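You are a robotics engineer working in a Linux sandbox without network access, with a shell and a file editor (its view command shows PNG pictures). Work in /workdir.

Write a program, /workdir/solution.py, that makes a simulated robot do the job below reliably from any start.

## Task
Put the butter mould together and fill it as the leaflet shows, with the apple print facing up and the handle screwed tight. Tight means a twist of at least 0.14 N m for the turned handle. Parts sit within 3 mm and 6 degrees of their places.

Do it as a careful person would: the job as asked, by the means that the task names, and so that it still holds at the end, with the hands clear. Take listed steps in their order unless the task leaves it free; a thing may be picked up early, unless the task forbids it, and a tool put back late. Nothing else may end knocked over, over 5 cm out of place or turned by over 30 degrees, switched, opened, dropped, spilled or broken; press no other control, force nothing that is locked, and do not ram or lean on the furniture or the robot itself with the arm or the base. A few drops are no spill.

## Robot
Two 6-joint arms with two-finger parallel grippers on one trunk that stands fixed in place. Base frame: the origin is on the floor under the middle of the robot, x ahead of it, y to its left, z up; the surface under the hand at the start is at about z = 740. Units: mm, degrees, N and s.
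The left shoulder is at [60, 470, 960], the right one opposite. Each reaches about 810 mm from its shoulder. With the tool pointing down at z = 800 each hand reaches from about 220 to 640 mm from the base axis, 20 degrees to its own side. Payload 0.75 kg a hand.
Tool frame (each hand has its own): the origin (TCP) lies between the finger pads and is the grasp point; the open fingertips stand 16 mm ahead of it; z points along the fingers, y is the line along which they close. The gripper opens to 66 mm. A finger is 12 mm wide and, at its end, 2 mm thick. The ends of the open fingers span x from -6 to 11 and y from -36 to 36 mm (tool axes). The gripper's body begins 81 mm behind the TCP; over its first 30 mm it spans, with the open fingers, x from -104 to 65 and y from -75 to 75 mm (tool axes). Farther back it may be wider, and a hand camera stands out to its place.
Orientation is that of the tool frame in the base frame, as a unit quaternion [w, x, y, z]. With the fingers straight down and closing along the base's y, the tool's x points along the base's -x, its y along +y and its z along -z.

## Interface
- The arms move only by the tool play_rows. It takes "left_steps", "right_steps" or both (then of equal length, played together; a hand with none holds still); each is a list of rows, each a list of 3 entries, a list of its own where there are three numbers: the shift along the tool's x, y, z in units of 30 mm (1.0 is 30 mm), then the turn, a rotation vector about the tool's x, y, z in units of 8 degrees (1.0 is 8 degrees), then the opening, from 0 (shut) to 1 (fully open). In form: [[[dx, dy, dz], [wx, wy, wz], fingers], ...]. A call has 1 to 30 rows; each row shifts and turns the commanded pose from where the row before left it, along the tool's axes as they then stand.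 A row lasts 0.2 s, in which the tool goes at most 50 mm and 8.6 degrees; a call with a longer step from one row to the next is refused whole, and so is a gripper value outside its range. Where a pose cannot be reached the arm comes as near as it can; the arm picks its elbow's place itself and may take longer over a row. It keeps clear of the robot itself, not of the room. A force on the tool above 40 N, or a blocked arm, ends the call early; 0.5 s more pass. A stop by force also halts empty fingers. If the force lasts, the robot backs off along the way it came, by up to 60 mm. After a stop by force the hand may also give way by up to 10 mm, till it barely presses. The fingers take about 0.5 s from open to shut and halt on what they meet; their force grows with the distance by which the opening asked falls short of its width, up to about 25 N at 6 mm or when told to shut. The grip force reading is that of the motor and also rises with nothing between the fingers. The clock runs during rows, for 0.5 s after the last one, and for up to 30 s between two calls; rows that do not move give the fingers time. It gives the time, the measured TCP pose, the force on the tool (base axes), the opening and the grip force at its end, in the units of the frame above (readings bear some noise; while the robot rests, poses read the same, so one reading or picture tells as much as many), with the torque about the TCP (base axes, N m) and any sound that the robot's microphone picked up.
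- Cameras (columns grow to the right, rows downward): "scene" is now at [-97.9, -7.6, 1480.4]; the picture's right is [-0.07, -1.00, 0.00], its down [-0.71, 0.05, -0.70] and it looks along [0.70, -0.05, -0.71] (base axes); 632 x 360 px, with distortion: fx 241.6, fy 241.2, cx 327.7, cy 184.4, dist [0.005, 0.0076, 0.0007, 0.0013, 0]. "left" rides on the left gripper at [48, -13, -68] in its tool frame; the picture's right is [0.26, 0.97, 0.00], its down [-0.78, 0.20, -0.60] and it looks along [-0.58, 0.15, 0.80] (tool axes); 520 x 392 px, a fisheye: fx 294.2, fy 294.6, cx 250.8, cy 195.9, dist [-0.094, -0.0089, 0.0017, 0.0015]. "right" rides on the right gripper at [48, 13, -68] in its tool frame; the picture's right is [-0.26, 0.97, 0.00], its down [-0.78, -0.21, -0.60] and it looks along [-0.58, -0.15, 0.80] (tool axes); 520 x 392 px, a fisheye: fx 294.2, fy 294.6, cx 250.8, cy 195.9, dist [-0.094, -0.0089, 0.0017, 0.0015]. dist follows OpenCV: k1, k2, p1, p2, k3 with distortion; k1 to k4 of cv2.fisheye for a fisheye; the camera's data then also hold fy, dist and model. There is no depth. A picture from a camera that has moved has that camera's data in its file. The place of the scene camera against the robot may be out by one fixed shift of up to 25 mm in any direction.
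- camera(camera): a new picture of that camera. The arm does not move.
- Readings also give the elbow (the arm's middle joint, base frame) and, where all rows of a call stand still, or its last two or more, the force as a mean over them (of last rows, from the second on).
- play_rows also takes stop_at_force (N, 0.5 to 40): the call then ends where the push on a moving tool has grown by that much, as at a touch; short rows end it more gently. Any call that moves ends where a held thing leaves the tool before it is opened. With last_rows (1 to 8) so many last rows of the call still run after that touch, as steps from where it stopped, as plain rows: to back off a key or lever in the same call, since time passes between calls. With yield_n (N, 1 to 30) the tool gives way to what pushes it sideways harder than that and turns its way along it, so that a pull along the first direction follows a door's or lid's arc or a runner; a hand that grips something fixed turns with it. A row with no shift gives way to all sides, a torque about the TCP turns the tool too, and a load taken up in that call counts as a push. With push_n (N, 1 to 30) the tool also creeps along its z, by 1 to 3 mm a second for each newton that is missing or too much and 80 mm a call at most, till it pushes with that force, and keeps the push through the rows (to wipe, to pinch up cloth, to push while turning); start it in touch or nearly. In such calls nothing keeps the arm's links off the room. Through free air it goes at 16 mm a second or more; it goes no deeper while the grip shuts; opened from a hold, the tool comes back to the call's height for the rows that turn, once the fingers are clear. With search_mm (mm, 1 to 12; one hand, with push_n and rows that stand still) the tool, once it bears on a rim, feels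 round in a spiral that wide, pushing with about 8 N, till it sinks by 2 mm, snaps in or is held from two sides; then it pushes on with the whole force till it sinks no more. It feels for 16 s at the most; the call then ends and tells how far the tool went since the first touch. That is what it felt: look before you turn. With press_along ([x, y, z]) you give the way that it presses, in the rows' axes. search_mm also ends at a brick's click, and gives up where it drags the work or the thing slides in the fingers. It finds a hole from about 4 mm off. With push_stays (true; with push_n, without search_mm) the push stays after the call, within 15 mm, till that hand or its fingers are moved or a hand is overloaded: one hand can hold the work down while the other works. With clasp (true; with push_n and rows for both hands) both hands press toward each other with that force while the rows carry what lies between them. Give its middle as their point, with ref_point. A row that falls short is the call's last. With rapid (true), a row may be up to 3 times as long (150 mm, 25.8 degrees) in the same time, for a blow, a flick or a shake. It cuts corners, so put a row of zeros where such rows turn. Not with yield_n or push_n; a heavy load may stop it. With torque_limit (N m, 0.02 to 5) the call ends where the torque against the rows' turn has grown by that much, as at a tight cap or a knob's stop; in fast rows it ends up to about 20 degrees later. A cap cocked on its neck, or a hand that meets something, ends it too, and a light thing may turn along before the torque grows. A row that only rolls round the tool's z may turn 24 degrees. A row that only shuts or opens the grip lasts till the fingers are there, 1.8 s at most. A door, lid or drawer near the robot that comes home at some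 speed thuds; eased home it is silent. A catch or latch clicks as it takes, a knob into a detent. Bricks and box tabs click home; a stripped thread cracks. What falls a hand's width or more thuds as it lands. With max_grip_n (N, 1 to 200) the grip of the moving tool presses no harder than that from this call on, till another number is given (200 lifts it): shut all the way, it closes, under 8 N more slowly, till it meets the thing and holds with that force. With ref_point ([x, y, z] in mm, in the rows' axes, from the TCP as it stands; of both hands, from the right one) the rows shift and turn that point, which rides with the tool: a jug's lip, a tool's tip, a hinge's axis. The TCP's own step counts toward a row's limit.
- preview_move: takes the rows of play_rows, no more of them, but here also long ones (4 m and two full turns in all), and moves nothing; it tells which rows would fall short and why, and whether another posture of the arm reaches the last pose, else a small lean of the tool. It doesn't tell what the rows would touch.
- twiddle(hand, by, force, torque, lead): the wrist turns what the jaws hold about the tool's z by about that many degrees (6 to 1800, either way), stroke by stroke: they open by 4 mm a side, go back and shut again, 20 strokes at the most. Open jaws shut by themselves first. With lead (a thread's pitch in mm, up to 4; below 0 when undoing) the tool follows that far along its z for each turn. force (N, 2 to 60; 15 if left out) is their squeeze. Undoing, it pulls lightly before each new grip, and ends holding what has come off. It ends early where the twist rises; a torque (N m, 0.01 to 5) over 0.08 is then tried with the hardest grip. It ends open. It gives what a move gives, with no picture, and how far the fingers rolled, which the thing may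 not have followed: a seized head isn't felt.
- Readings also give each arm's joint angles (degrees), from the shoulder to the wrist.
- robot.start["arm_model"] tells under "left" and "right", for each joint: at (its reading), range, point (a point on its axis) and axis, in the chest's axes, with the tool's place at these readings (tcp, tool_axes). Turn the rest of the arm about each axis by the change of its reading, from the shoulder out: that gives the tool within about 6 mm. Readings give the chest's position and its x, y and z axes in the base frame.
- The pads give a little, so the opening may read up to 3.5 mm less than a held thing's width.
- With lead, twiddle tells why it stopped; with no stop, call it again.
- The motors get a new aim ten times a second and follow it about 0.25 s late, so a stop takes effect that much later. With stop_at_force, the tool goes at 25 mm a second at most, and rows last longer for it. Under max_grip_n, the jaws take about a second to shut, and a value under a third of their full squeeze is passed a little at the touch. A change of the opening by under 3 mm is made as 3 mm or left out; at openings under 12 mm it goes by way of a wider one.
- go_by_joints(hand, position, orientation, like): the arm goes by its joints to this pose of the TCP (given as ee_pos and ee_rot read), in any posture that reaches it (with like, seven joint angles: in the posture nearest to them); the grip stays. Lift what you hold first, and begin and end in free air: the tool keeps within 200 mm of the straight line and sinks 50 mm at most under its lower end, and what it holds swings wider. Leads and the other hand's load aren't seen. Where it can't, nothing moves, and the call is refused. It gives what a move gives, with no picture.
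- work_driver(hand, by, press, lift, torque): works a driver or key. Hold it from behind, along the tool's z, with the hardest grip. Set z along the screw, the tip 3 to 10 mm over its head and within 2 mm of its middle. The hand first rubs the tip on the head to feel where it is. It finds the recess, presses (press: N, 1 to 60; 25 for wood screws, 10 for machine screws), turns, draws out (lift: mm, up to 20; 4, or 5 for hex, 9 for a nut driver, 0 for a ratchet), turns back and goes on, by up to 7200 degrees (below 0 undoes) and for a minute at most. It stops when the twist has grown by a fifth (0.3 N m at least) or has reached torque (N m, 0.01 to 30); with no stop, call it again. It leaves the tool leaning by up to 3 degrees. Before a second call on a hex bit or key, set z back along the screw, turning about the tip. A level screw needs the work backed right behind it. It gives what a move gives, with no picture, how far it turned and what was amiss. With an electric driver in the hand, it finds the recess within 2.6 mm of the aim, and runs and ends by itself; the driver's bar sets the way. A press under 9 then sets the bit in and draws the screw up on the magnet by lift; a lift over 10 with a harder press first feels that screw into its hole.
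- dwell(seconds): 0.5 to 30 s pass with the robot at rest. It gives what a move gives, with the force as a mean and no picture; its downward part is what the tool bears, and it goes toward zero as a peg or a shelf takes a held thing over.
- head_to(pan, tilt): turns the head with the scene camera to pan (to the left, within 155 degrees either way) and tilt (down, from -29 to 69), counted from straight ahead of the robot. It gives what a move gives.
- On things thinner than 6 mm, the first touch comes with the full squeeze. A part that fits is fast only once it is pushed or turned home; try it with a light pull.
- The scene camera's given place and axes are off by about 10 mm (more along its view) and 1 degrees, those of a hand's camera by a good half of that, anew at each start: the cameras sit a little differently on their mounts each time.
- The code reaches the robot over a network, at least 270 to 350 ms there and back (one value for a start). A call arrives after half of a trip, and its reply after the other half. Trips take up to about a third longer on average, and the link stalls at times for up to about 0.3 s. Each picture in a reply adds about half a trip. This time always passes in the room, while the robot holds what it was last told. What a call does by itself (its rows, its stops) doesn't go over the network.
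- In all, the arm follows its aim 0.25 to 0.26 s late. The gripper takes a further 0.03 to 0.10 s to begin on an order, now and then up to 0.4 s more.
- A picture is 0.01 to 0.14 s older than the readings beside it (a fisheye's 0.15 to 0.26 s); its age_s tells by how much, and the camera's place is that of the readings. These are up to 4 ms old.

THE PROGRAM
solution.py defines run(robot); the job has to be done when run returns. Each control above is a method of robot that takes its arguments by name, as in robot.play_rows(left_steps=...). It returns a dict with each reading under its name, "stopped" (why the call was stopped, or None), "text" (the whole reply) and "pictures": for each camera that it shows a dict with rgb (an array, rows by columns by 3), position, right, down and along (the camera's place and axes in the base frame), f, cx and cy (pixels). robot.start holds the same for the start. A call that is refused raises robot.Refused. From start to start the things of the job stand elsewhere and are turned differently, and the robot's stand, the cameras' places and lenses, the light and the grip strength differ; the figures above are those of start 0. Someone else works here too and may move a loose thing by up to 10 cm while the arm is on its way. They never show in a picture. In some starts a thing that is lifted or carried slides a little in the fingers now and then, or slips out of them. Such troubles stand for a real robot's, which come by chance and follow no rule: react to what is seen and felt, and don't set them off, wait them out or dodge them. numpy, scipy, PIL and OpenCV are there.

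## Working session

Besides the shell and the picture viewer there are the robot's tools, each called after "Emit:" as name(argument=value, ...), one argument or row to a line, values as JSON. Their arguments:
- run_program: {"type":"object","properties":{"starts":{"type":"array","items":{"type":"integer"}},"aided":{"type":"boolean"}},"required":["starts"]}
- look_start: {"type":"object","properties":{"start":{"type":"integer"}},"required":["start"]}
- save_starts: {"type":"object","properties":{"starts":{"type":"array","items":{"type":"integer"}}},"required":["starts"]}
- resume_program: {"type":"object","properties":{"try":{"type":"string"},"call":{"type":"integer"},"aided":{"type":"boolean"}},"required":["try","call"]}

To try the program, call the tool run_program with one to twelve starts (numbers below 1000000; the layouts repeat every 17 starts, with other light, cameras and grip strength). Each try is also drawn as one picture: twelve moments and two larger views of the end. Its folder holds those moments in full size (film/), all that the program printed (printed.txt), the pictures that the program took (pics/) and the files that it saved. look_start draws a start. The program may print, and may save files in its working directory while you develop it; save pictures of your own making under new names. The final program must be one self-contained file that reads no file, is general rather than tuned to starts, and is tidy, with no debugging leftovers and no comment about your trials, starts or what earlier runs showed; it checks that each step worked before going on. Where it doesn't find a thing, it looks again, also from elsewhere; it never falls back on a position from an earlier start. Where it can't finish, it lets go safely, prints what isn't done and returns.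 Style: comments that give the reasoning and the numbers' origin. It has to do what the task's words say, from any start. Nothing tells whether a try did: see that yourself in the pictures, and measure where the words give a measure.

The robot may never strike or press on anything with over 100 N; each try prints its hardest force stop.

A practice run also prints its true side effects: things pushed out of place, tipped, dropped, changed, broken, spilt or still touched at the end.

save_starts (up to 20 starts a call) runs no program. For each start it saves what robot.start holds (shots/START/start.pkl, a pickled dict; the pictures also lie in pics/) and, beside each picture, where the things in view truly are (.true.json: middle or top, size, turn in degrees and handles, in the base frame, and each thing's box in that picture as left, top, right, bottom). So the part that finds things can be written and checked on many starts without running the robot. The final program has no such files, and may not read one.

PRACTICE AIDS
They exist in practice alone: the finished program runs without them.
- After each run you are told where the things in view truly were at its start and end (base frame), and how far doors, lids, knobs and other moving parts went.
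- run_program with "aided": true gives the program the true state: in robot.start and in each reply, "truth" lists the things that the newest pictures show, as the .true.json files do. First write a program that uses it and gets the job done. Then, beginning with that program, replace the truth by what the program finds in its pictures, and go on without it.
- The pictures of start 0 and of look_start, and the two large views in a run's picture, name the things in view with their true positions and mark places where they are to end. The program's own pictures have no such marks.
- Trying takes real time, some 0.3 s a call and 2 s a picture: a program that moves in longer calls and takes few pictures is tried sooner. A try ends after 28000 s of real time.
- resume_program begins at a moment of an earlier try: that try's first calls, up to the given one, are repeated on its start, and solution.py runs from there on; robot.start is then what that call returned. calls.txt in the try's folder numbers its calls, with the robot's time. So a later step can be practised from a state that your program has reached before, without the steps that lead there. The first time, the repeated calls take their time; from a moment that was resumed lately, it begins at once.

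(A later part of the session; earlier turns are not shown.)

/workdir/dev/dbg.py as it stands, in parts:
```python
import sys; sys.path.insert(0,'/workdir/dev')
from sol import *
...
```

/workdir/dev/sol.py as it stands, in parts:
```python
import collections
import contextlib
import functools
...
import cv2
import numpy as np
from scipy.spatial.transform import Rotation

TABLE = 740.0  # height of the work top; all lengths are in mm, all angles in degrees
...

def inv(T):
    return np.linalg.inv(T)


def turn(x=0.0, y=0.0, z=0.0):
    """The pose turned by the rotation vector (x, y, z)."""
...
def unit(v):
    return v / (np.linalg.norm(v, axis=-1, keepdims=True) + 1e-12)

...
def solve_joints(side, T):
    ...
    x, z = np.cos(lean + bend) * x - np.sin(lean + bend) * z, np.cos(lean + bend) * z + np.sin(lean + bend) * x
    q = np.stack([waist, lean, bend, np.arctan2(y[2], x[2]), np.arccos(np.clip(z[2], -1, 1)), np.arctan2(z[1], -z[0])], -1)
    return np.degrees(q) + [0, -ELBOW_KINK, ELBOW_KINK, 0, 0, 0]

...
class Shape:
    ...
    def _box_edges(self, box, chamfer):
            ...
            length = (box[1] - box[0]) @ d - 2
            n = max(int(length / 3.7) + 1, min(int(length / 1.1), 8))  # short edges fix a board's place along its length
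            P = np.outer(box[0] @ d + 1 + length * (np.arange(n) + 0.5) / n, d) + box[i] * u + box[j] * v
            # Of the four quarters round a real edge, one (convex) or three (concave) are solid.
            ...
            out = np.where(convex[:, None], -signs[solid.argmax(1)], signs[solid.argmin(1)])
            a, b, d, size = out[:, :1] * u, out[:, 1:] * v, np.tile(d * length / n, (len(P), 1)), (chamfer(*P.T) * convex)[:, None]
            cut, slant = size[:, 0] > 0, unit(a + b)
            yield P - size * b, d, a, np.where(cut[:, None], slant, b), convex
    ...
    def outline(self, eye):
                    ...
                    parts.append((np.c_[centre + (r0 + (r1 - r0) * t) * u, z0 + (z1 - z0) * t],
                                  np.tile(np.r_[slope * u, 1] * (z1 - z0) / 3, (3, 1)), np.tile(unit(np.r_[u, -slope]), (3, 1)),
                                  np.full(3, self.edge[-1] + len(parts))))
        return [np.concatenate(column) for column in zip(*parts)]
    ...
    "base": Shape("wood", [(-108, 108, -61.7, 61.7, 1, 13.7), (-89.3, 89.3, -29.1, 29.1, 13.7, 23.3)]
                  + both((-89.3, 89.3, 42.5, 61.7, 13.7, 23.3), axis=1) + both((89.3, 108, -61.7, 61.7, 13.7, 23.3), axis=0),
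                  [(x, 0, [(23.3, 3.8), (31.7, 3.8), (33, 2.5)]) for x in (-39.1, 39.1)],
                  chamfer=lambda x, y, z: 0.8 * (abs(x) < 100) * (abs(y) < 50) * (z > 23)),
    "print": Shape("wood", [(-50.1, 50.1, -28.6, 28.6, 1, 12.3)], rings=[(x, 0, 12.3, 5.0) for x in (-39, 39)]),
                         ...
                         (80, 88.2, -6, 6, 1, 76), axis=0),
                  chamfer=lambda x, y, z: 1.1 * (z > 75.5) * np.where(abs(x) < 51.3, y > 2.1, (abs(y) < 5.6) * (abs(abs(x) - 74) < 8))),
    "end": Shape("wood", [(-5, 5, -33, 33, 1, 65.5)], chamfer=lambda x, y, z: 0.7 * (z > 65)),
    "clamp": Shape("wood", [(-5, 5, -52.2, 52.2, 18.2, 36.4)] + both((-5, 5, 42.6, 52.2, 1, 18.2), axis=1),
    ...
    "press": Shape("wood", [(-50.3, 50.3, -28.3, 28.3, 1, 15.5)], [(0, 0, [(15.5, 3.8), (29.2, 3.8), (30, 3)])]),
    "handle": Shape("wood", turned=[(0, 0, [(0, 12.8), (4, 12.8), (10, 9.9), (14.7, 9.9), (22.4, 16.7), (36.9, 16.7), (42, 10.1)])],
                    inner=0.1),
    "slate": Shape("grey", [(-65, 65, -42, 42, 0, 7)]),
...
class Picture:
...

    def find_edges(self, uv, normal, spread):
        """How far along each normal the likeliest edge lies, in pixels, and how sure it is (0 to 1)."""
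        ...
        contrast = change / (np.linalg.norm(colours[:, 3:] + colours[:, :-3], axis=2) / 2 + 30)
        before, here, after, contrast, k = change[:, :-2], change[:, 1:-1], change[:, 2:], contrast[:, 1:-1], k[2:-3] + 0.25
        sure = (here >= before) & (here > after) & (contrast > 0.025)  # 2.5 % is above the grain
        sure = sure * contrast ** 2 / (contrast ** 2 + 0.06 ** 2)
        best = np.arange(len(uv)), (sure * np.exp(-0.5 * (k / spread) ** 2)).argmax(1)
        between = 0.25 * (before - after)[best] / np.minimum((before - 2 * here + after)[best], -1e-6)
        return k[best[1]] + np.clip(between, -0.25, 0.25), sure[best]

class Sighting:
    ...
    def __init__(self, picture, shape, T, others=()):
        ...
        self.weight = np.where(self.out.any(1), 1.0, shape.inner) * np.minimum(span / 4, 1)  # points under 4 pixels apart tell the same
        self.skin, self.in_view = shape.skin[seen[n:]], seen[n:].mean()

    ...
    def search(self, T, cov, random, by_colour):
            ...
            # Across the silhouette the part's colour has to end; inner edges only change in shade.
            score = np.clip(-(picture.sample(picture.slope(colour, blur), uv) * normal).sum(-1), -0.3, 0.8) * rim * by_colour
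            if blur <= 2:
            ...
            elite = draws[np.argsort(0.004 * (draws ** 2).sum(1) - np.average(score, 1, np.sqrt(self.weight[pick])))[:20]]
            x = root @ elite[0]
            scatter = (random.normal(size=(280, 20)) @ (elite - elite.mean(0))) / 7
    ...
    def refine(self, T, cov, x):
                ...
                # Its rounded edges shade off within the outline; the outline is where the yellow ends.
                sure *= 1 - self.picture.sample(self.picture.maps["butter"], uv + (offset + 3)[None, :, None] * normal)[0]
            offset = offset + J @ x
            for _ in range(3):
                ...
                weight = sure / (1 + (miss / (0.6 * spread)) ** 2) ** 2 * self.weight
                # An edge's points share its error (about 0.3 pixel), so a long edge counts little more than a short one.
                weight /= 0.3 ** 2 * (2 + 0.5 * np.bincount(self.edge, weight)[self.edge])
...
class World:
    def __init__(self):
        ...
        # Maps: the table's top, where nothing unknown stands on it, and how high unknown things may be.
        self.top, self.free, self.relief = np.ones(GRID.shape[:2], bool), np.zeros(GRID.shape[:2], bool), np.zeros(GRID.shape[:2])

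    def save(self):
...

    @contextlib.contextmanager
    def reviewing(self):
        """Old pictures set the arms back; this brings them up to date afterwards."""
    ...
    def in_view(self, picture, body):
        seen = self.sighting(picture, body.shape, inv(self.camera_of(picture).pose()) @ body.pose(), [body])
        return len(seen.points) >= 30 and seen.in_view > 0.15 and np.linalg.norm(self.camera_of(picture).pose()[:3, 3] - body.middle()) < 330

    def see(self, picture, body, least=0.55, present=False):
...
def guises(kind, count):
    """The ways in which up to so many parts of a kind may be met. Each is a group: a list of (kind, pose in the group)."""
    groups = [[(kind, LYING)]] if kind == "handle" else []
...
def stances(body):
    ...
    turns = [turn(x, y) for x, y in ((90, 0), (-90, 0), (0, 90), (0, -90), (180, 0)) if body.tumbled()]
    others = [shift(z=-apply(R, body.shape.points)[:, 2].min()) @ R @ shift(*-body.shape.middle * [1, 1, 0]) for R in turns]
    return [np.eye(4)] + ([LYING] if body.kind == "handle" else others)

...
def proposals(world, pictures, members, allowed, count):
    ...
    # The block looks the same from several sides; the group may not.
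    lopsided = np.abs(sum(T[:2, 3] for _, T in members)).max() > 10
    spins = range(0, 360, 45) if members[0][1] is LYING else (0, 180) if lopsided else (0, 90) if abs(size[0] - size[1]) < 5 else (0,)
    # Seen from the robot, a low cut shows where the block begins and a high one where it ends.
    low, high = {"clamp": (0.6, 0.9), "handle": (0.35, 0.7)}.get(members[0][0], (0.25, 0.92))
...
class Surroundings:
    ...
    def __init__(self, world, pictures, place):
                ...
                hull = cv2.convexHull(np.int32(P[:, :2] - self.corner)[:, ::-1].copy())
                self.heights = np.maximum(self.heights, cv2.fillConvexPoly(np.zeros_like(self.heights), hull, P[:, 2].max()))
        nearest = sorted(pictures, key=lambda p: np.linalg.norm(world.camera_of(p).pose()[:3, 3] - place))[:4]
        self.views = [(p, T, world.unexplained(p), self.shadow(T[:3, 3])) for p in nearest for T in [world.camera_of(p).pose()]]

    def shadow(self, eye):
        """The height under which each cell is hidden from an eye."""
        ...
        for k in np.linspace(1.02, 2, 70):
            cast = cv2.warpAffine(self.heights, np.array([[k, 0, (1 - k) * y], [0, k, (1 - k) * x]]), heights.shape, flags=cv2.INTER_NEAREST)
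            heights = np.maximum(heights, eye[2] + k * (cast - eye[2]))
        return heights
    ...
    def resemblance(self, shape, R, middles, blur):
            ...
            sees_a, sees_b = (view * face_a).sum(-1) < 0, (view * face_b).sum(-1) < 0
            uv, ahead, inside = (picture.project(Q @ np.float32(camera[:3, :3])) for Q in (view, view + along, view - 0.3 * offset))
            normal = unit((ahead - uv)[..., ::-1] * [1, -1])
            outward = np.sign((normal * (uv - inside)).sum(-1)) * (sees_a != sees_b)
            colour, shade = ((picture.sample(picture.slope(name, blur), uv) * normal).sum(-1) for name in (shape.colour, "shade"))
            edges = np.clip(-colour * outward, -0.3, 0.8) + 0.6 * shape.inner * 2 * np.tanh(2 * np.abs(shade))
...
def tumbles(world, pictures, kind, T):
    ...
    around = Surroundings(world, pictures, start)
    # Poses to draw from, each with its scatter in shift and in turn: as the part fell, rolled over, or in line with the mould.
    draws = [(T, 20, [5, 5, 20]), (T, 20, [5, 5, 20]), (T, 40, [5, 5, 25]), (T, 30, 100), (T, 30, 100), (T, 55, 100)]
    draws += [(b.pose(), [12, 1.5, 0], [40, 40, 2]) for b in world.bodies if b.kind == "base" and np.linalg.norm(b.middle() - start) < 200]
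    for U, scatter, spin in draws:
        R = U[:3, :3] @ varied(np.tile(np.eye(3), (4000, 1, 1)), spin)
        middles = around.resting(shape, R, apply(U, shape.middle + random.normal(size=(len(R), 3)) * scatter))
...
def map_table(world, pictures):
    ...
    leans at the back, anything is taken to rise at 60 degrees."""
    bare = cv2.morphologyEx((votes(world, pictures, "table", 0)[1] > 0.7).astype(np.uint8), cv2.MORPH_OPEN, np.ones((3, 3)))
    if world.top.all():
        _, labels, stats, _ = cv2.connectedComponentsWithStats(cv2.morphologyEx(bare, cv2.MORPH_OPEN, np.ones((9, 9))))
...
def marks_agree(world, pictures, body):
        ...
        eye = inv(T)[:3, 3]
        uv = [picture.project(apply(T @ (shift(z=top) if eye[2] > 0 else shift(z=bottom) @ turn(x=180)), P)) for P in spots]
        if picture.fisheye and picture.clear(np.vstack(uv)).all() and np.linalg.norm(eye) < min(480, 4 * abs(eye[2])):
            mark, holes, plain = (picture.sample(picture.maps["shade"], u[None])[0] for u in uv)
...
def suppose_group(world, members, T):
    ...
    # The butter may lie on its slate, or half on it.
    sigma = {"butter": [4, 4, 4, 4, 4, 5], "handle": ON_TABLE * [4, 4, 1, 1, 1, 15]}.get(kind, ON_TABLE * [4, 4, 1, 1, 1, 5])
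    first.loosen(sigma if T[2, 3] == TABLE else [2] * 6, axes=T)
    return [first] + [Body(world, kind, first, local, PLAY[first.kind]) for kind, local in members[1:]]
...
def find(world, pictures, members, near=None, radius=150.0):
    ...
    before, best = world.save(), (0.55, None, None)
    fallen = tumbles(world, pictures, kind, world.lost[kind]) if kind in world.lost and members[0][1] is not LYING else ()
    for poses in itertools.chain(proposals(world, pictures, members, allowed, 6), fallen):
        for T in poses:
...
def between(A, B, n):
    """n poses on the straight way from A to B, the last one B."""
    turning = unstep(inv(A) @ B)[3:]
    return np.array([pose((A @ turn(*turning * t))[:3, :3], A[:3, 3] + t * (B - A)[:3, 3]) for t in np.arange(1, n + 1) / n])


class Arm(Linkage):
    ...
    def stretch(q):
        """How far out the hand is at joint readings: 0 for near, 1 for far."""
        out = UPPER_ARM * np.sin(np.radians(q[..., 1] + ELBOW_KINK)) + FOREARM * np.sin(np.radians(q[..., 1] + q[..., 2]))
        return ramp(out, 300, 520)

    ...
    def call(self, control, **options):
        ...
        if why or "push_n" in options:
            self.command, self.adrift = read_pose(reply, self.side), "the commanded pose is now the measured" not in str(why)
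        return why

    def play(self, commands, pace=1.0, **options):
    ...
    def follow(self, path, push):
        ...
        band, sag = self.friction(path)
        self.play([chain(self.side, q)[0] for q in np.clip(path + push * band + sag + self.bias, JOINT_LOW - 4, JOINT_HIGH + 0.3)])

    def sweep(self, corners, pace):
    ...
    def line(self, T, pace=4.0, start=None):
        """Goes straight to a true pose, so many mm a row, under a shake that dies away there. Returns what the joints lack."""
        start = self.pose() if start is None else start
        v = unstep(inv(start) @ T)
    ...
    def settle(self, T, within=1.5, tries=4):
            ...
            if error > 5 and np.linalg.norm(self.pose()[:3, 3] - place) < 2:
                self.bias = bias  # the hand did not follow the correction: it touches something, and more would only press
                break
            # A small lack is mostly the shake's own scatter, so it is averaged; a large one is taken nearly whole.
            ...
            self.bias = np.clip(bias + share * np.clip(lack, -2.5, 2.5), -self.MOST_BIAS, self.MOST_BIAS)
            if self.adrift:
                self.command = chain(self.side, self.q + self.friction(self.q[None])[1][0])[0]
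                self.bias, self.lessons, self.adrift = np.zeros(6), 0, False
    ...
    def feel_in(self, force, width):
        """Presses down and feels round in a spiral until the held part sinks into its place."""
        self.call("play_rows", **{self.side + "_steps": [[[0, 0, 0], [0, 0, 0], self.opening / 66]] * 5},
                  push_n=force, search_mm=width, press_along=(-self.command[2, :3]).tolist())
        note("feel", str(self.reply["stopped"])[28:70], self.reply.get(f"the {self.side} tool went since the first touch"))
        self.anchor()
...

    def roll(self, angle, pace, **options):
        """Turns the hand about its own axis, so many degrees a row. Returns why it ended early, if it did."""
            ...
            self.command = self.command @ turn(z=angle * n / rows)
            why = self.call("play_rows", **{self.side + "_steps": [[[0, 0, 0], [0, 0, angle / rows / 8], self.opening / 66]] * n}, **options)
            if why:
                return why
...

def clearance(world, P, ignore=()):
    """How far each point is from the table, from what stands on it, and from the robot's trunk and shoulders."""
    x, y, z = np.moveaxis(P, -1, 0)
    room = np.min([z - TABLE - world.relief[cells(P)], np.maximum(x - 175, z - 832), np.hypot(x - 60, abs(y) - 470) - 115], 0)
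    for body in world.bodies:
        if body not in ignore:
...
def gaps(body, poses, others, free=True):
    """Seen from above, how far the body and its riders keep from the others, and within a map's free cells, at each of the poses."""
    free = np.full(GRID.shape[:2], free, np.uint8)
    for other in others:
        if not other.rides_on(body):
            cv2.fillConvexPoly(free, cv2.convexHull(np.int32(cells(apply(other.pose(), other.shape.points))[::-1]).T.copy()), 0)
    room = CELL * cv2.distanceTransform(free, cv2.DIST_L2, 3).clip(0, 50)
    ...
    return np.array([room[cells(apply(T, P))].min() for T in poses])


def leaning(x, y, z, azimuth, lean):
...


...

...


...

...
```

```bash
cd /workdir/dev; grep -nw "norm" ../src/*.py | grep -v "linalg.norm" ; sed -i 's/np\.linalg\.norm/norm/g; s/np\.linalg\.inv/inv/g' ../src/*.py; cat > /tmp/e.py <<'E'
import sys;sys.path.insert(0,'/workdir/dev')
from ed import *
# ---- a
sub('a_geometry','import collections\n','''"""Puts the butter mould together in the leaflet's order, fills it and screws its handle tight.

The parts are known as solid shapes and are found by fitting their edges to the cameras' pictures. The arms
read some degrees off, so each part is steered to its seat by pictures that show it and the mould together.
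What to do next is decided from what is on the table now: a part that was moved, or that slipped, is looked
for again, and one that is hard to reach is first brought nearer.
"""

import collections
''')
sub('a_geometry','import numpy as np\n','import numpy as np\nfrom numpy.linalg import inv, norm\n')
sub('a_geometry','''def inv(T):
    return inv(T)


''','')
sub('a_geometry','''    q = np.stack([waist, lean, bend, np.arctan2(y[2], x[2]), np.arccos(np.clip(z[2], -1, 1)), np.arctan2(z[1], -z[0])], -1)
    return np.degrees(q) +''','''    wrist = np.arctan2(y[2], x[2]), np.arccos(np.clip(z[2], -1, 1)), np.arctan2(z[1], -z[0])
    return np.degrees(np.stack([waist, lean, bend, *wrist], -1)) +''')
# ---- b
sub('b_shapes','''            n = max(int(length / 3.7) + 1, min(int(length / 1.1), 8))  # short edges fix a board's place along its length
''','''            # Short edges fix a board's place along its length, so their points lie closer.
            n = max(int(length / 3.7) + 1, min(int(length / 1.1), 8))
''')
sub('b_shapes','''            a, b, d, size = out[:, :1] * u, out[:, 1:] * v, np.tile(d * length / n, (len(P), 1)), (chamfer(*P.T) * convex)[:, None]
''','''            a, b, d = out[:, :1] * u, out[:, 1:] * v, np.tile(d * length / n, (len(P), 1))
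            size = (chamfer(*P.T) * convex)[:, None]
''')
sub('b_shapes','''                                  np.tile(np.r_[slope * u, 1] * (z1 - z0) / 3, (3, 1)), np.tile(unit(np.r_[u, -slope]), (3, 1)),
                                  np.full(3, self.edge[-1] + len(parts))))''','''                                  np.tile(np.r_[slope * u, 1] * (z1 - z0) / 3, (3, 1)),
                                  np.tile(unit(np.r_[u, -slope]), (3, 1)), np.full(3, self.edge[-1] + len(parts))))''')
sub('b_shapes','''                  + both((-89.3, 89.3, 42.5, 61.7, 13.7, 23.3), axis=1) + both((89.3, 108, -61.7, 61.7, 13.7, 23.3), axis=0),
''','''                  + both((-89.3, 89.3, 42.5, 61.7, 13.7, 23.3), axis=1)
                  + both((89.3, 108, -61.7, 61.7, 13.7, 23.3), axis=0),
''')
sub('b_shapes','''chamfer=lambda x, y, z: 1.1 * (z > 75.5) * np.where(abs(x) < 51.3, y > 2.1, (abs(y) < 5.6) * (abs(abs(x) - 74) < 8))),''',
'''chamfer=lambda x, y, z: 1.1 * (z > 75.5)
                  * np.where(abs(x) < 51.3, y > 2.1, (abs(y) < 5.6) * (abs(abs(x) - 74) < 8))),''')
sub('b_shapes','''    "handle": Shape("wood", turned=[(0, 0, [(0, 12.8), (4, 12.8), (10, 9.9), (14.7, 9.9), (22.4, 16.7), (36.9, 16.7), (42, 10.1)])],
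                    inner=0.1),''','''    "handle": Shape("wood", turned=[(0, 0, [(0, 12.8), (4, 12.8), (10, 9.9), (14.7, 9.9),
                                            (22.4, 16.7), (36.9, 16.7), (42, 10.1)])], inner=0.1),''')
# ---- c
sub('c_vision','''        before, here, after, contrast, k = change[:, :-2], change[:, 1:-1], change[:, 2:], contrast[:, 1:-1], k[2:-3] + 0.25
''','''        before, here, after = change[:, :-2], change[:, 1:-1], change[:, 2:]
        contrast, k = contrast[:, 1:-1], k[2:-3] + 0.25
''')
sub('c_vision','''        between = 0.25 * (before - after)[best] / np.minimum((before - 2 * here + after)[best], -1e-6)
        return k[best[1]] + np.clip(between, -0.25, 0.25), sure[best]''','''        vertex = 0.25 * (before - after)[best] / np.minimum((before - 2 * here + after)[best], -1e-6)
        return k[best[1]] + np.clip(vertex, -0.25, 0.25), sure[best]''')
between('c_vision','        span = norm(','        self.skin, self.in_view','''        # Points less than 4 pixels apart tell the same.
        start, end = (picture.project(apply(T, P)) for P in (self.points, self.points + self.along))
        self.weight = np.where(self.out.any(1), 1.0, shape.inner) * np.minimum(norm(end - start, axis=1) / 4, 1)
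''')
sub('c_vision','''    def find_edges(self''','''    def rise(self, name, blur, uv, normal):
        """How steeply a colour map rises along the normals at the pixels."""
        return (self.sample(self.slope(name, blur), uv) * normal).sum(-1)

    def find_edges(self''')
between('c_vision','            score = np.clip(-(picture.sample(picture.slope(colour','            x = root @ elite[0]','''            score = np.clip(-picture.rise(colour, blur, uv, normal), -0.3, 0.8) * rim * by_colour
            if blur <= 2:
                score = score + 0.6 * np.tanh(2 * np.abs(picture.rise("shade", blur, uv, normal)))
            cost = 0.004 * (draws ** 2).sum(1) - np.average(score, 1, np.sqrt(self.weight[pick]))
            elite = draws[np.argsort(cost)[:20]]
''')
sub('c_vision','''                sure *= 1 - self.picture.sample(self.picture.maps["butter"], uv + (offset + 3)[None, :, None] * normal)[0]
''','''                outside = uv + (offset + 3)[None, :, None] * normal
                sure *= 1 - self.picture.sample(self.picture.maps["butter"], outside)[0]
''')
sub('c_vision',"# An edge's points share its error (about 0.3 pixel), so a long edge counts little more than a short one.","# An edge's points share its error (about 0.3 pixel), so a long edge counts little more than a short.")
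# ---- d
sub('d_world','''        self.top, self.free, self.relief = np.ones(GRID.shape[:2], bool), np.zeros(GRID.shape[:2], bool), np.zeros(GRID.shape[:2])
''','''        size = GRID.shape[:2]
        self.top, self.free, self.relief = np.ones(size, bool), np.zeros(size, bool), np.zeros(size)
''')
sub('d_world','''        seen = self.sighting(picture, body.shape, inv(self.camera_of(picture).pose()) @ body.pose(), [body])
        return len(seen.points) >= 30 and seen.in_view > 0.15 and norm(self.camera_of(picture).pose()[:3, 3] - body.middle()) < 330
''','''        camera = self.camera_of(picture).pose()
        seen = self.sighting(picture, body.shape, inv(camera) @ body.pose(), [body])
        return len(seen.points) >= 30 and seen.in_view > 0.15 and norm(camera[:3, 3] - body.middle()) < 330
''')
# ---- e
sub('e_find','''    """The ways in which up to so many parts of a kind may be met. Each is a group: a list of (kind, pose in the group)."""''',
'''    """The ways in which up to so many parts of a kind may be met, as groups: lists of (kind, pose in the group)."""''')
sub('e_find','''    others = [shift(z=-apply(R, body.shape.points)[:, 2].min()) @ R @ shift(*-body.shape.middle * [1, 1, 0]) for R in turns]
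''','''    centred = shift(*-body.shape.middle * [1, 1, 0])
    others = [shift(z=-apply(R, body.shape.points)[:, 2].min()) @ R @ centred for R in turns]
''')
sub('e_find','''    lopsided = np.abs(sum(T[:2, 3] for _, T in members)).max() > 10
    spins = range(0, 360, 45) if members[0][1] is LYING else (0, 180) if lopsided else (0, 90) if abs(size[0] - size[1]) < 5 else (0,)
''','''    lopsided, square = np.abs(sum(T[:2, 3] for _, T in members)).max() > 10, abs(size[0] - size[1]) < 5
    spins = range(0, 360, 45) if members[0][1] is LYING else (0, 180) if lopsided else (0, 90) if square else (0,)
''')
sub('e_find','''                self.heights = np.maximum(self.heights, cv2.fillConvexPoly(np.zeros_like(self.heights), hull, P[:, 2].max()))
''','''                top = cv2.fillConvexPoly(np.zeros_like(self.heights), hull, P[:, 2].max())
                self.heights = np.maximum(self.heights, top)
''')
sub('e_find','''        self.views = [(p, T, world.unexplained(p), self.shadow(T[:3, 3])) for p in nearest for T in [world.camera_of(p).pose()]]
''','''        self.views = [(p, T, world.unexplained(p), self.shadow(T[:3, 3]))
                      for p in nearest for T in [world.camera_of(p).pose()]]
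''')
sub('e_find','''            cast = cv2.warpAffine(self.heights, np.array([[k, 0, (1 - k) * y], [0, k, (1 - k) * x]]), heights.shape, flags=cv2.INTER_NEAREST)
''','''            away = np.array([[k, 0, (1 - k) * y], [0, k, (1 - k) * x]])
            cast = cv2.warpAffine(self.heights, away, heights.shape, flags=cv2.INTER_NEAREST)
''')
sub('e_find','''            uv, ahead, inside = (picture.project(Q @ np.float32(camera[:3, :3])) for Q in (view, view + along, view - 0.3 * offset))
''','''            uv, ahead, inside = (picture.project(Q @ np.float32(camera[:3, :3]))
                                 for Q in (view, view + along, view - 0.3 * offset))
''')
sub('e_find','''((picture.sample(picture.slope(name, blur), uv) * normal).sum(-1) for name in (shape.colour, "shade"))''','''(picture.rise(name, blur, uv, normal) for name in (shape.colour, "shade"))''')
sub('e_find','''    # Poses to draw from, each with its scatter in shift and in turn: as the part fell, rolled over, or in line with the mould.
''','''    # Poses to draw from, with their scatter in shift and turn: as the part fell, rolled over, in line with the mould.
''')
sub('e_find','''    draws += [(b.pose(), [12, 1.5, 0], [40, 40, 2]) for b in world.bodies if b.kind == "base" and norm(b.middle() - start) < 200]
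''','''    draws += [(b.pose(), [12, 1.5, 0], [40, 40, 2])
              for b in world.bodies if b.kind == "base" and norm(b.middle() - start) < 200]
''')
sub('e_find','''    bare = cv2.morphologyEx((votes(world, pictures, "table", 0)[1] > 0.7).astype(np.uint8), cv2.MORPH_OPEN, np.ones((3, 3)))
''','''    bare = cv2.morphologyEx(np.uint8(votes(world, pictures, "table", 0)[1] > 0.7), cv2.MORPH_OPEN, np.ones((3, 3)))
''')
sub('e_find','''        uv = [picture.project(apply(T @ (shift(z=top) if eye[2] > 0 else shift(z=bottom) @ turn(x=180)), P)) for P in spots]
''','''        face = T @ (shift(z=top) if eye[2] > 0 else shift(z=bottom) @ turn(x=180))
        uv = [picture.project(apply(face, P)) for P in spots]
''')
sub('e_find','''    sigma = {"butter": [4, 4, 4, 4, 4, 5], "handle": ON_TABLE * [4, 4, 1, 1, 1, 15]}.get(kind, ON_TABLE * [4, 4, 1, 1, 1, 5])
''','''    sigma = [4, 4, 4, 4, 4, 5] if kind == "butter" else ON_TABLE * [4, 4, 1, 1, 1, 15 if kind == "handle" else 5]
''')
sub('e_find','''    fallen = tumbles(world, pictures, kind, world.lost[kind]) if kind in world.lost and members[0][1] is not LYING else ()
''','''    may_tumble = kind in world.lost and members[0][1] is not LYING
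    fallen = tumbles(world, pictures, kind, world.lost[kind]) if may_tumble else ()
''')
# ---- f
sub('f_arm','''    turning = unstep(inv(A) @ B)[3:]
    return np.array([pose((A @ turn(*turning * t))[:3, :3], A[:3, 3] + t * (B - A)[:3, 3]) for t in np.arange(1, n + 1) / n])
''','''    turning, shares = unstep(inv(A) @ B)[3:], np.arange(1, n + 1) / n
    return np.array([pose((A @ turn(*turning * t))[:3, :3], A[:3, 3] + t * (B - A)[:3, 3]) for t in shares])
''')
sub('f_arm','''        out = UPPER_ARM * np.sin(np.radians(q[..., 1] + ELBOW_KINK)) + FOREARM * np.sin(np.radians(q[..., 1] + q[..., 2]))
        return ramp(out, 300, 520)''','''        upper, lower = np.radians(q[..., 1] + ELBOW_KINK), np.radians(q[..., 1] + q[..., 2])
        return ramp(UPPER_ARM * np.sin(upper) + FOREARM * np.sin(lower), 300, 520)''')
sub('f_arm','''            self.command, self.adrift = read_pose(reply, self.side), "the commanded pose is now the measured" not in str(why)
        return why
''','''            self.command = read_pose(reply, self.side)
            self.adrift = "the commanded pose is now the measured" not in str(why)
        return why

    def repeat(self, count, move=(0, 0, 0), roll=0.0, **options):
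        """Plays one row so many times: a move along the tool's axes and a roll about its z."""
        row = [(np.array(move) / 30).tolist(), [0, 0, roll / 8], self.opening / 66]
        return self.call("play_rows", **{self.side + "_steps": [row] * count}, **options)
''')
sub('f_arm','''        self.play([chain(self.side, q)[0] for q in np.clip(path + push * band + sag + self.bias, JOINT_LOW - 4, JOINT_HIGH + 0.3)])
''','''        commands = np.clip(path + push * band + sag + self.bias, JOINT_LOW - 4, JOINT_HIGH + 0.3)
        self.play([chain(self.side, q)[0] for q in commands])
''')
sub('f_arm','''        """Goes straight to a true pose, so many mm a row, under a shake that dies away there. Returns what the joints lack."""''',
'''        """Goes straight to a true pose, so many mm a row, under a shake that dies away there.
        Returns what the joints lack."""''')
sub('f_arm','''                self.bias = bias  # the hand did not follow the correction: it touches something, and more would only press
''','''                # The hand did not follow the correction: it touches something, and more would only press.
                self.bias = bias
''')
between('f_arm','        self.call("play_rows", **{self.side + "_steps": [[[0, 0, 0], [0, 0, 0], self.opening / 66]] * 5},','        note("feel"','''        self.repeat(5, push_n=force, search_mm=width, press_along=(-self.command[2, :3]).tolist())
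''')
between('f_arm','''        if self.adrift:
            why = self.call(''','    def roll(','''        if self.adrift and not self.repeat(6, -self.command[2, :3], stop_at_force=0.5):
            self.command = read_pose(self.reply, self.side)

''')
sub('f_arm','''            why = self.call("play_rows", **{self.side + "_steps": [[[0, 0, 0], [0, 0, angle / rows / 8], self.opening / 66]] * n}, **options)
''','''            why = self.repeat(n, roll=angle / rows, **options)
''')
# ---- g
between('g_plan','PALM = ','def clearance','''# The corners of the hand that can meet the table, and a hand as an obstacle to the other one.
PALM = np.array([(x, s * y, z) for x, y, z in ((-104, 75, -81), (65, 75, -81), (66, 35, -54), (78, 35, -73))
                 for s in (1, -1)])
HAND = Shape("dark", [(-104, 78, -78, 78, -230, -54), (-25, 22, -65, 65, -54, 16)])


''')
sub('g_plan','''    room = np.min([z - TABLE - world.relief[cells(P)], np.maximum(x - 175, z - 832), np.hypot(x - 60, abs(y) - 470) - 115], 0)
''','''    trunk, shoulders = np.maximum(x - 175, z - 832), np.hypot(x - 60, abs(y) - 470) - 115
    room = np.min([z - TABLE - world.relief[cells(P)], trunk, shoulders], 0)
''')
between('g_plan','    """Seen from above, how far the body','    return np.array([room[cells(apply(T, P))]','''    """Seen from above, how far the body and its riders keep from the others, and within a map's free cells,
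    at each of the poses."""
    free = np.full(GRID.shape[:2], free, np.uint8)
    for other in others:
        if not other.rides_on(body):
            rows, columns = cells(apply(other.pose(), other.shape.points))
            cv2.fillConvexPoly(free, cv2.convexHull(np.int32(np.c_[columns, rows])), 0)
    room = CELL * cv2.distanceTransform(free, cv2.DIST_L2, 3).clip(0, 50)
    P = np.vstack([apply(inv(body.pose()) @ b.pose(), points[::3])
                   for b in body.group() for points in (b.shape.points, b.shape.skin)])
''')
sub('g_plan','''def leaning(x, y, z, azimuth, lean):
    """The tool pose whose fingertips reach down to a point, leaning toward an azimuth with the camera underneath."""
    return shift(x, y, z + 5 * abs(np.sin(np.radians(lean)))) @ turn(z=azimuth) @ turn(y=-lean) @ DOWN @ shift(-3.5, 0, -16)
''','''def leaning(lean):
    """The tool pose whose fingertips reach down to the origin, leaning toward +x with the camera underneath."""
    return shift(z=5 * abs(np.sin(np.radians(lean)))) @ turn(y=-lean) @ DOWN @ shift(-3.5, 0, -16)
''')
sub('g_plan','G = leaning(0.5 * depth * np.tan(np.radians(lean)), 0, 0, 0, lean)','G = shift(0.5 * depth * np.tan(np.radians(lean))) @ leaning(lean)')
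sub('g_plan','''skews=(0,), cost=0.0, roll=0, bend=0, centre=(0, 0), stance=np.eye(4)):''','''skews=(0,), cost=0.0,
            roll=0, bend=0, centre=(0, 0), stance=np.eye(4)):''')
sub('g_plan','''    return [g for x in xs for azimuth in range(0, 180, 15) for g in pinches(top, depth, azimuth, width, cost=cost, centre=(x, 0))]
''','''    return [g for x in xs for azimuth in range(0, 180, 15)
            for g in pinches(top, depth, azimuth, width, cost=cost, centre=(x, 0))]
''')
sub('g_plan','''    return [g for way in (0, 180) for centre in centres for g in
            pinches(10, 7.5, azimuth, width, skews=(0, -20, 20), cost=0.5, centre=centre, stance=shift(z=5) @ turn(y=90) @ turn(z=way))]
''','''    faces = [shift(z=5) @ turn(y=90) @ turn(z=way) for way in (0, 180)]
    return [g for face in faces for centre in centres
            for g in pinches(10, 7.5, azimuth, width, skews=(0, -20, 20), cost=0.5, centre=centre, stance=face)]
''')
sub('g_plan','''    """Grips on the horn beside a side's notch: the only hold on a side that lies flat. At 45 degrees they also stand it up."""''',
'''    """Grips on the horn beside a side's notch: the only hold on a side that lies flat.
    At 45 degrees to its face, they also serve to stand it up."""''')
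sub('g_plan','''    poses = [shift(z=29.5) @ turn(y=pitch) @ turn(z=way) @ DOWN @ shift(-3, 0, -6) for pitch in pitches for way in (0, 180)]
''','''    poses = [shift(z=29.5) @ turn(y=pitch) @ turn(z=way) @ DOWN @ shift(-3, 0, -6)
             for pitch in pitches for way in (0, 180)]
''')
sub('g_plan','''        G = pose(np.c_[np.cross(y, z), y, z], (low + high) / 2 - aside * z) @ turn(y=angle) @ turn(z=way) @ shift(-3.5, 0, beyond - 16)
''','''        place = pose(np.c_[np.cross(y, z), y, z], (low + high) / 2 - aside * z)
        G = place @ turn(y=angle) @ turn(z=way) @ shift(-3.5, 0, beyond - 16)
''')
sub('g_plan','''    "clamp": pinches(37, 10.5, 90, 10, (-16, -31)) + pinches(37, 10.5, 90, 10, (-16, -31), (-15, 15, -30, 30, -45, 45), 3.5),
''','''    "clamp": pinches(37, 10.5, 90, 10, (-16, -31))
    + pinches(37, 10.5, 90, 10, (-16, -31), (-15, 15, -30, 30, -45, 45), 3.5),
''')
sub('g_plan','''TURNING_GRIPS = {**{kind: turning_grips(kind) for kind in GRIPS if kind != "handle"}, "handle": knob_grips([45, 47.5, 50, 52.5])}
''','''TURNING_GRIPS = {kind: knob_grips([45, 47.5, 50, 52.5]) if kind == "handle" else turning_grips(kind) for kind in GRIPS}
''')
between('g_plan','MOVING_GRIPS = ','# Holds that are good','''MOVING_GRIPS = {
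    **GRIPS,
    "clamp": [g for depth in (22, 18, 14)
              for g in pinches(37, depth, 90, 10, (-16, -31, 0, 16), (0, -15, 15, -30, 30, -45, 45), (22 - depth) / 8)],
}
''')
sub('g_plan','''(27.3, 0), (27.3, 25)) + pinches_flat(0, 9.6,''','''(27.3, 0), (27.3, 25))
    + pinches_flat(0, 9.6,''')
sub('g_plan','''(22.4, 16.7), 1.0) + pinches_lying(''','''(22.4, 16.7), 1.0)
    + pinches_lying(''')
between('g_plan','    room, strain = np.minimum','@contextlib.contextmanager\ndef supposing','''    room = np.minimum(joint_room(q), joint_room(above))
    strain = np.maximum(max(bend, 40) - np.minimum(q, above)[..., 2], 0)
    lowest = (T[..., 2, :3] @ PALM.T).min(-1) + T[..., 2, 3]
    cost = 2 * (1 - np.minimum(room, 1)) ** 2 + (strain / 7) ** 1.5
    return np.where((room > 0.08) & (lowest > TABLE + 5), cost, np.inf)


''')
sub('g_plan','''    """The cost of the hand's being near things at a tool pose and on the way down to it, or near where it was balked before."""''',
'''    """The cost of the hand's being near things at a tool pose and on the way down to it, or where it was balked."""''')
sub('g_plan','''                total = costs[a, k, i] + crowd[i] + crowding(world, goals[k] @ after[i], grips[i].width and grips[i].width + 5)
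            if total < best[0]:''','''                there = crowding(world, goals[k] @ after[i], grips[i].width and grips[i].width + 5)
            total = costs[a, k, i] + crowd[i] + there
            if total < best[0]:''')
sub('g_plan','''        return np.minimum(clearance(arm.world, points, load), HAND.distance(apply(inv(arm.other.pose()), points))) - need
''','''        other_hand = HAND.distance(apply(inv(arm.other.pose()), points))
        return np.minimum(clearance(arm.world, points, load), other_hand) - need
''')
between('g_plan','        corners = [within_reach(arm, shift(z=lift)','        cloud = ','''        corners = [within_reach(arm, shift(z=lift) @ T, back) for T, lift in zip(ends, lifts) if lift > 5 or back]
        corners.append(goal)
        legs = zip([arm.q, *corners], corners)
        path = np.vstack([np.linspace(a, b, int(np.abs(b - a).max() / 2) + 2)[1:] for a, b in legs])
''')
# ---- h
sub('h_job','''            seats = [shift(*(a + b)[:2] / 2, fit.height) @ turn(z=(heading(b - a) - 90) * (len(pairs) > 1)) for a, b in pairs]
''','''            seats = [shift(*(a + b)[:2] / 2, fit.height) @ turn(z=(heading(b - a) - 90) * (len(pairs) > 1))
                     for a, b in pairs]
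''')
sub('h_job','''        body.lean = max(leans, key=lambda lean: (body.pose() @ inv(body.tilt(lean)))[2, 2])  # the fit may have undone the guess
''','''        # The fit may have undone the guess.
        body.lean = max(leans, key=lambda lean: (body.pose() @ inv(body.tilt(lean)))[2, 2])
''')
sub('h_job','''            self.world.scene_camera = Frame(self.world, None, pose(U @ V, data["position"]), [15, 15, 18, 0.8, 0.8, 0.8])
''','''            stated = pose(U @ V, data["position"])
            self.world.scene_camera = Frame(self.world, None, stated, [15, 15, 18, 0.8, 0.8, 0.8])
''')
sub('h_job','''        hints += [np.array([x, y, TABLE]) for x, y in ((450, 0), (400, 220), (400, -220))]
''','''        # Failing those, the hand looks at the table's middle, its left and its right.
        hints += [np.array([x, y, TABLE]) for x, y in ((450, 0), (400, 220), (400, -220))]
''')
sub('h_job','"""Forgets the things that the looks did not show in their places, and searches the pictures for all that lacks."""','"""Forgets the things that the looks did not show in their places, and searches the pictures for what lacks."""')
sub('h_job','''            hidden = body in self.fitted(body.kind) and (lacking or any(tally[b] > 0 for b in self.fitted(SHUT_IN_BY.get(body.kind))))
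''','''            shut_in = any(tally[b] > 0 for b in self.fitted(SHUT_IN_BY.get(body.kind)))
            hidden = body in self.fitted(body.kind) and (lacking or shut_in)
''')
between('h_job','        found = (any(find_in(','        body = world.bodies[-1]','''        seats = self.seats(kind)[self.open_seats(kind)[::2]] if due and world.handled[kind] else ()
        found = (any(find_in(world, pictures, kind, holder, T, lean)
                     for holder in self.bodies(rack) for lean in LEANS[rack] for T in slots)
                 or any(find(world, pictures, group, near) for group in groups)
                 or any(find_in(world, pictures, kind, self.base, T) for T in seats))
''')
sub('h_job','''    """Picking up, setting down, sliding, fitting and screwing. Each act raises Trouble unless it is seen or felt to work."""''',
'''    """Picking up, setting down, sliding, fitting and screwing.
    Each act raises Trouble unless it is seen or felt to work."""''')
sub('h_job','''            arm.held.loosen([0.7, 0.1, 0.7, 0.2, 0.9, 0.2] if slid is None else [2.5, 0.1, 6, 0.2, 4, 0.2], axes=arm.pose())
''','''            sigma = [0.7, 0.1, 0.7, 0.2, 0.9, 0.2] if slid is None else [2.5, 0.1, 6, 0.2, 4, 0.2]
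            arm.held.loosen(sigma, axes=arm.pose())
''')
sub('h_job','''            with contextlib.suppress(Trouble):  # as the board turns away from a finger, the robot may take it for dropped
''','''            with contextlib.suppress(Trouble):  # as the board turns off a finger, the robot may take it for dropped
''')
sub('h_job','''"""Lowers the held part into its seat (a function that gives its pose), or as near to it as the fingers can go."""''','''"""Lowers the held part into its seat (a function that gives its pose), or as near as the fingers can go."""''')
sub('h_job','''# The shake leaves the hand within 3 mm of its command, at full stretch 6; more, and the part bears on a rim.''','''# The shake leaves the hand within 3 mm of its command, at full stretch 6; more means the part is on a rim.''')
sub('h_job','''                arm.line(above(height, sways.pop(0) if sways else aside * (height > entry - 10 or body.kind == "side")), 2)
''','''                sway = sways.pop(0) if sways else aside * (height > entry - 10 or body.kind == "side")
                arm.line(above(height, sway), 2)
''')
sub('h_job','''        share = self.world.follow(picture, body, lambda play: body.loosen(play * np.array([0.7, 0.7, 1, 0.8, 0.8, 0.7])),
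                                  {1.2: 0, 4: 0.08, 9: 0.16}, 0.75)
''','''        sigma, plays = np.array([0.7, 0.7, 1, 0.8, 0.8, 0.7]), {1.2: 0, 4: 0.08, 9: 0.16}
        share = self.world.follow(picture, body, lambda play: body.loosen(play * sigma), plays, 0.75)
''')
# ---- i
sub('i_steps','''        level = np.array([flat(x, y, yaw) for x in range(260, 580, 30) for y in range(-450, 451, 30) for yaw in range(0, 360, 30)])
''','''        level = np.array([flat(x, y, yaw) for x in range(260, 580, 30) for y in range(-450, 451, 30)
                          for yaw in range(0, 360, 30)])
''')
sub('i_steps','''"""Carries or slides a part to where it is easier to take, if that beats the direct cost. Returns whether it did."""''','''"""Carries or slides a part to where it is easier to take, if that beats the direct cost.
        Returns whether it did."""''')
sub('i_steps','''                onward = np.where(poses[:, 2, 2] > 0.97, onward, 3 + onward_cost(self.arms, TURNING_GRIPS[body.kind], poses, upright))
''','''                righting = 3 + onward_cost(self.arms, TURNING_GRIPS[body.kind], poses, upright)
                onward = np.where(poses[:, 2, 2] > 0.97, onward, righting)
''')
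sub('i_steps','''                options.append((best_transfer(self.world, member, SLIDING_GRIPS[member.kind], poses, cost), self.slide, member, poses))
''','''                transfer = best_transfer(self.world, member, SLIDING_GRIPS[member.kind], poses, cost)
                options.append((transfer, self.slide, member, poses))
''')
between('i_steps','        if self.site is not None and norm(','        sites = np.array','''        if self.site is not None:
            there = norm((base.pose() - self.site)[:3, 3]) < 12 and abs(base.pose()[:3, 0] @ self.site[:3, 0]) > 0.99
            if there and gaps(base, base.pose()[None], self.world.bodies)[0] > 8:
                return False
''')
sub('i_steps','''                cost += (price + reach_cost(arm, sites[:, None] @ seat @ after, fit.entry + 25)).min(1) / (2 * len(arms))
''','''                reach = reach_cost(arm, sites[:, None] @ seat @ after, fit.entry + 25)
                cost += (price + reach).min(1) / (2 * len(arms))
''')
sub('i_steps','''            spots, cost = self.spots(body, lambda poses: reach_cost(arm, poses @ inv(body.local), APPROACH, arm.grip.bend))
            cost += [3 * crowding(self.world, goal @ inv(body.local), arm.width + 11, [body]) for goal in spots]
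''','''            grip = inv(body.local)
            spots, cost = self.spots(body, lambda poses: reach_cost(arm, poses @ grip, APPROACH, arm.grip.bend))
            cost += [3 * crowding(self.world, goal @ grip, arm.width + 11, [body]) for goal in spots]
''')
sub('i_steps','''            looks = list(self.views_of(arm, self.world.bodies[-1].middle() if found else place, (230, 230, 230) if found else (380,) * 3))
''','''            point, distance = (self.world.bodies[-1].middle(), 230) if found else (place, 380)
            looks = list(self.views_of(arm, point, [distance] * 3))
''')
sub('i_steps','''        return [f"the {kind} is not in place" for kind in FITS if self.open_seats(kind)] + ["the handle is not tight"] * (not self.tight)
''','''        lacking = [f"the {kind} is not in place" for kind in FITS if self.open_seats(kind)]
        return lacking if self.tight else lacking + ["the handle is not tight"]
''')
E
python /tmp/e.py && sh b.sh && python final.py /workdir/tmp/final.py; awk 'length>120 {print FILENAME":"FNR":"$0}' ../src/*.py | grep -v 'note(' | sed 's#../src/##'; grep -n "leaning(" ../src/*.py ../dev/*.py | grep -v sol.py | cut -c1-120
```

```text
unused def run
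2355 lines; longest 125 over 130: 0
d_world.py:252:        wide = spread > 5 and np.trace(cov[:3, :3]) + np.trace(cov[3:, 3:]) * np.radians(seen.shape.radius / 2) ** 2 > 3 ** 2
../src/g_plan.py:48:def leaning(lean):
../src/g_plan.py:80:        G = shift(0.5 * depth * np.tan(np.radians(lean))) @ leaning(lean)
```

```bash
cd /workdir/dev; cat > /tmp/e.py <<'E'
import sys;sys.path.insert(0,'/workdir/dev')
from ed import *
sub('d_world','''        wide = spread > 5 and np.trace(cov[:3, :3]) + np.trace(cov[3:, 3:]) * np.radians(seen.shape.radius / 2) ** 2 > 3 ** 2
        doubtful = wide and not present
''','''        extent = np.sqrt(np.trace(cov[:3, :3]) + np.trace(cov[3:, 3:]) * np.radians(seen.shape.radius / 2) ** 2)
        doubtful = spread > 5 and extent > 3 and not present
''')
sub('c_vision',"its error (about 0.3 pixel), so a long edge counts little more than a short.","its error (0.3 pixel), so a long edge counts little more than a short one.")
sub('c_vision','def rise(','def steepness(')
sub('c_vision','picture.rise(','picture.steepness(',5)
sub('e_find','picture.rise(','picture.steepness(',5)
E
python /tmp/e.py; sh b.sh; python final.py /workdir/tmp/final.py; cat > same.py <<'E'
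"same.py FILE RUN stop: the calls that a program makes on a logged run's replies -> tmp/FILE.calls"
from replay import *
import pickle
L=load(sys.argv[2]);src=open(sys.argv[1]).read();G={};exec(compile(src,'s.py','exec'),G)
calls=[]
class Fake(Fake):
    def __getattr__(s,name):
        f=super().__getattr__(name)
        def g(**kw): calls.append((name,kw));return f(**kw)
        return g
if 'Recorder' in G: G['Recorder'].dump=lambda s:None;G['note']=lambda *a:None
try: G['run'](Fake(L,int(sys.argv[3])))
except Done: pass
pickle.dump(calls,open(sys.argv[1]+'.calls','wb'));print(len(calls))
E
cat > cmp.py <<'E'
import pickle,sys,numpy as np
A,B=(pickle.load(open(f+'.calls','rb')) for f in sys.argv[1:3]);worst=0
def flat(x): return [v for y in x for v in flat(y)] if isinstance(x,(list,tuple)) else [x]
for i,((n,a),(m,b)) in enumerate(zip(A,B)):
    a,b=flat(list(a.values())),flat(list(b.values()))
    if n!=m or len(a)!=len(b): print('differs at',i+1,n,m,len(a),len(b));break
    worst=max([worst]+[abs(x-y) for x,y in zip(a,b) if not isinstance(x,str)])
print(len(A),len(B),'worst',worst)
E
(python same.py ../tmp/before_tidy.py 045_start94 600 | tail -3 &  python same.py ../tmp/final.py 045_start94 600 | tail -3; wait); python cmp.py ../tmp/before_tidy.py ../tmp/final.py
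```

```text
unused def run
2355 lines; longest 120 over 130: 0
The mould is put together and filled, and its handle is tight.
558
The mould is put together and filled, and its handle is tight.
558
558 558 worst 0
```

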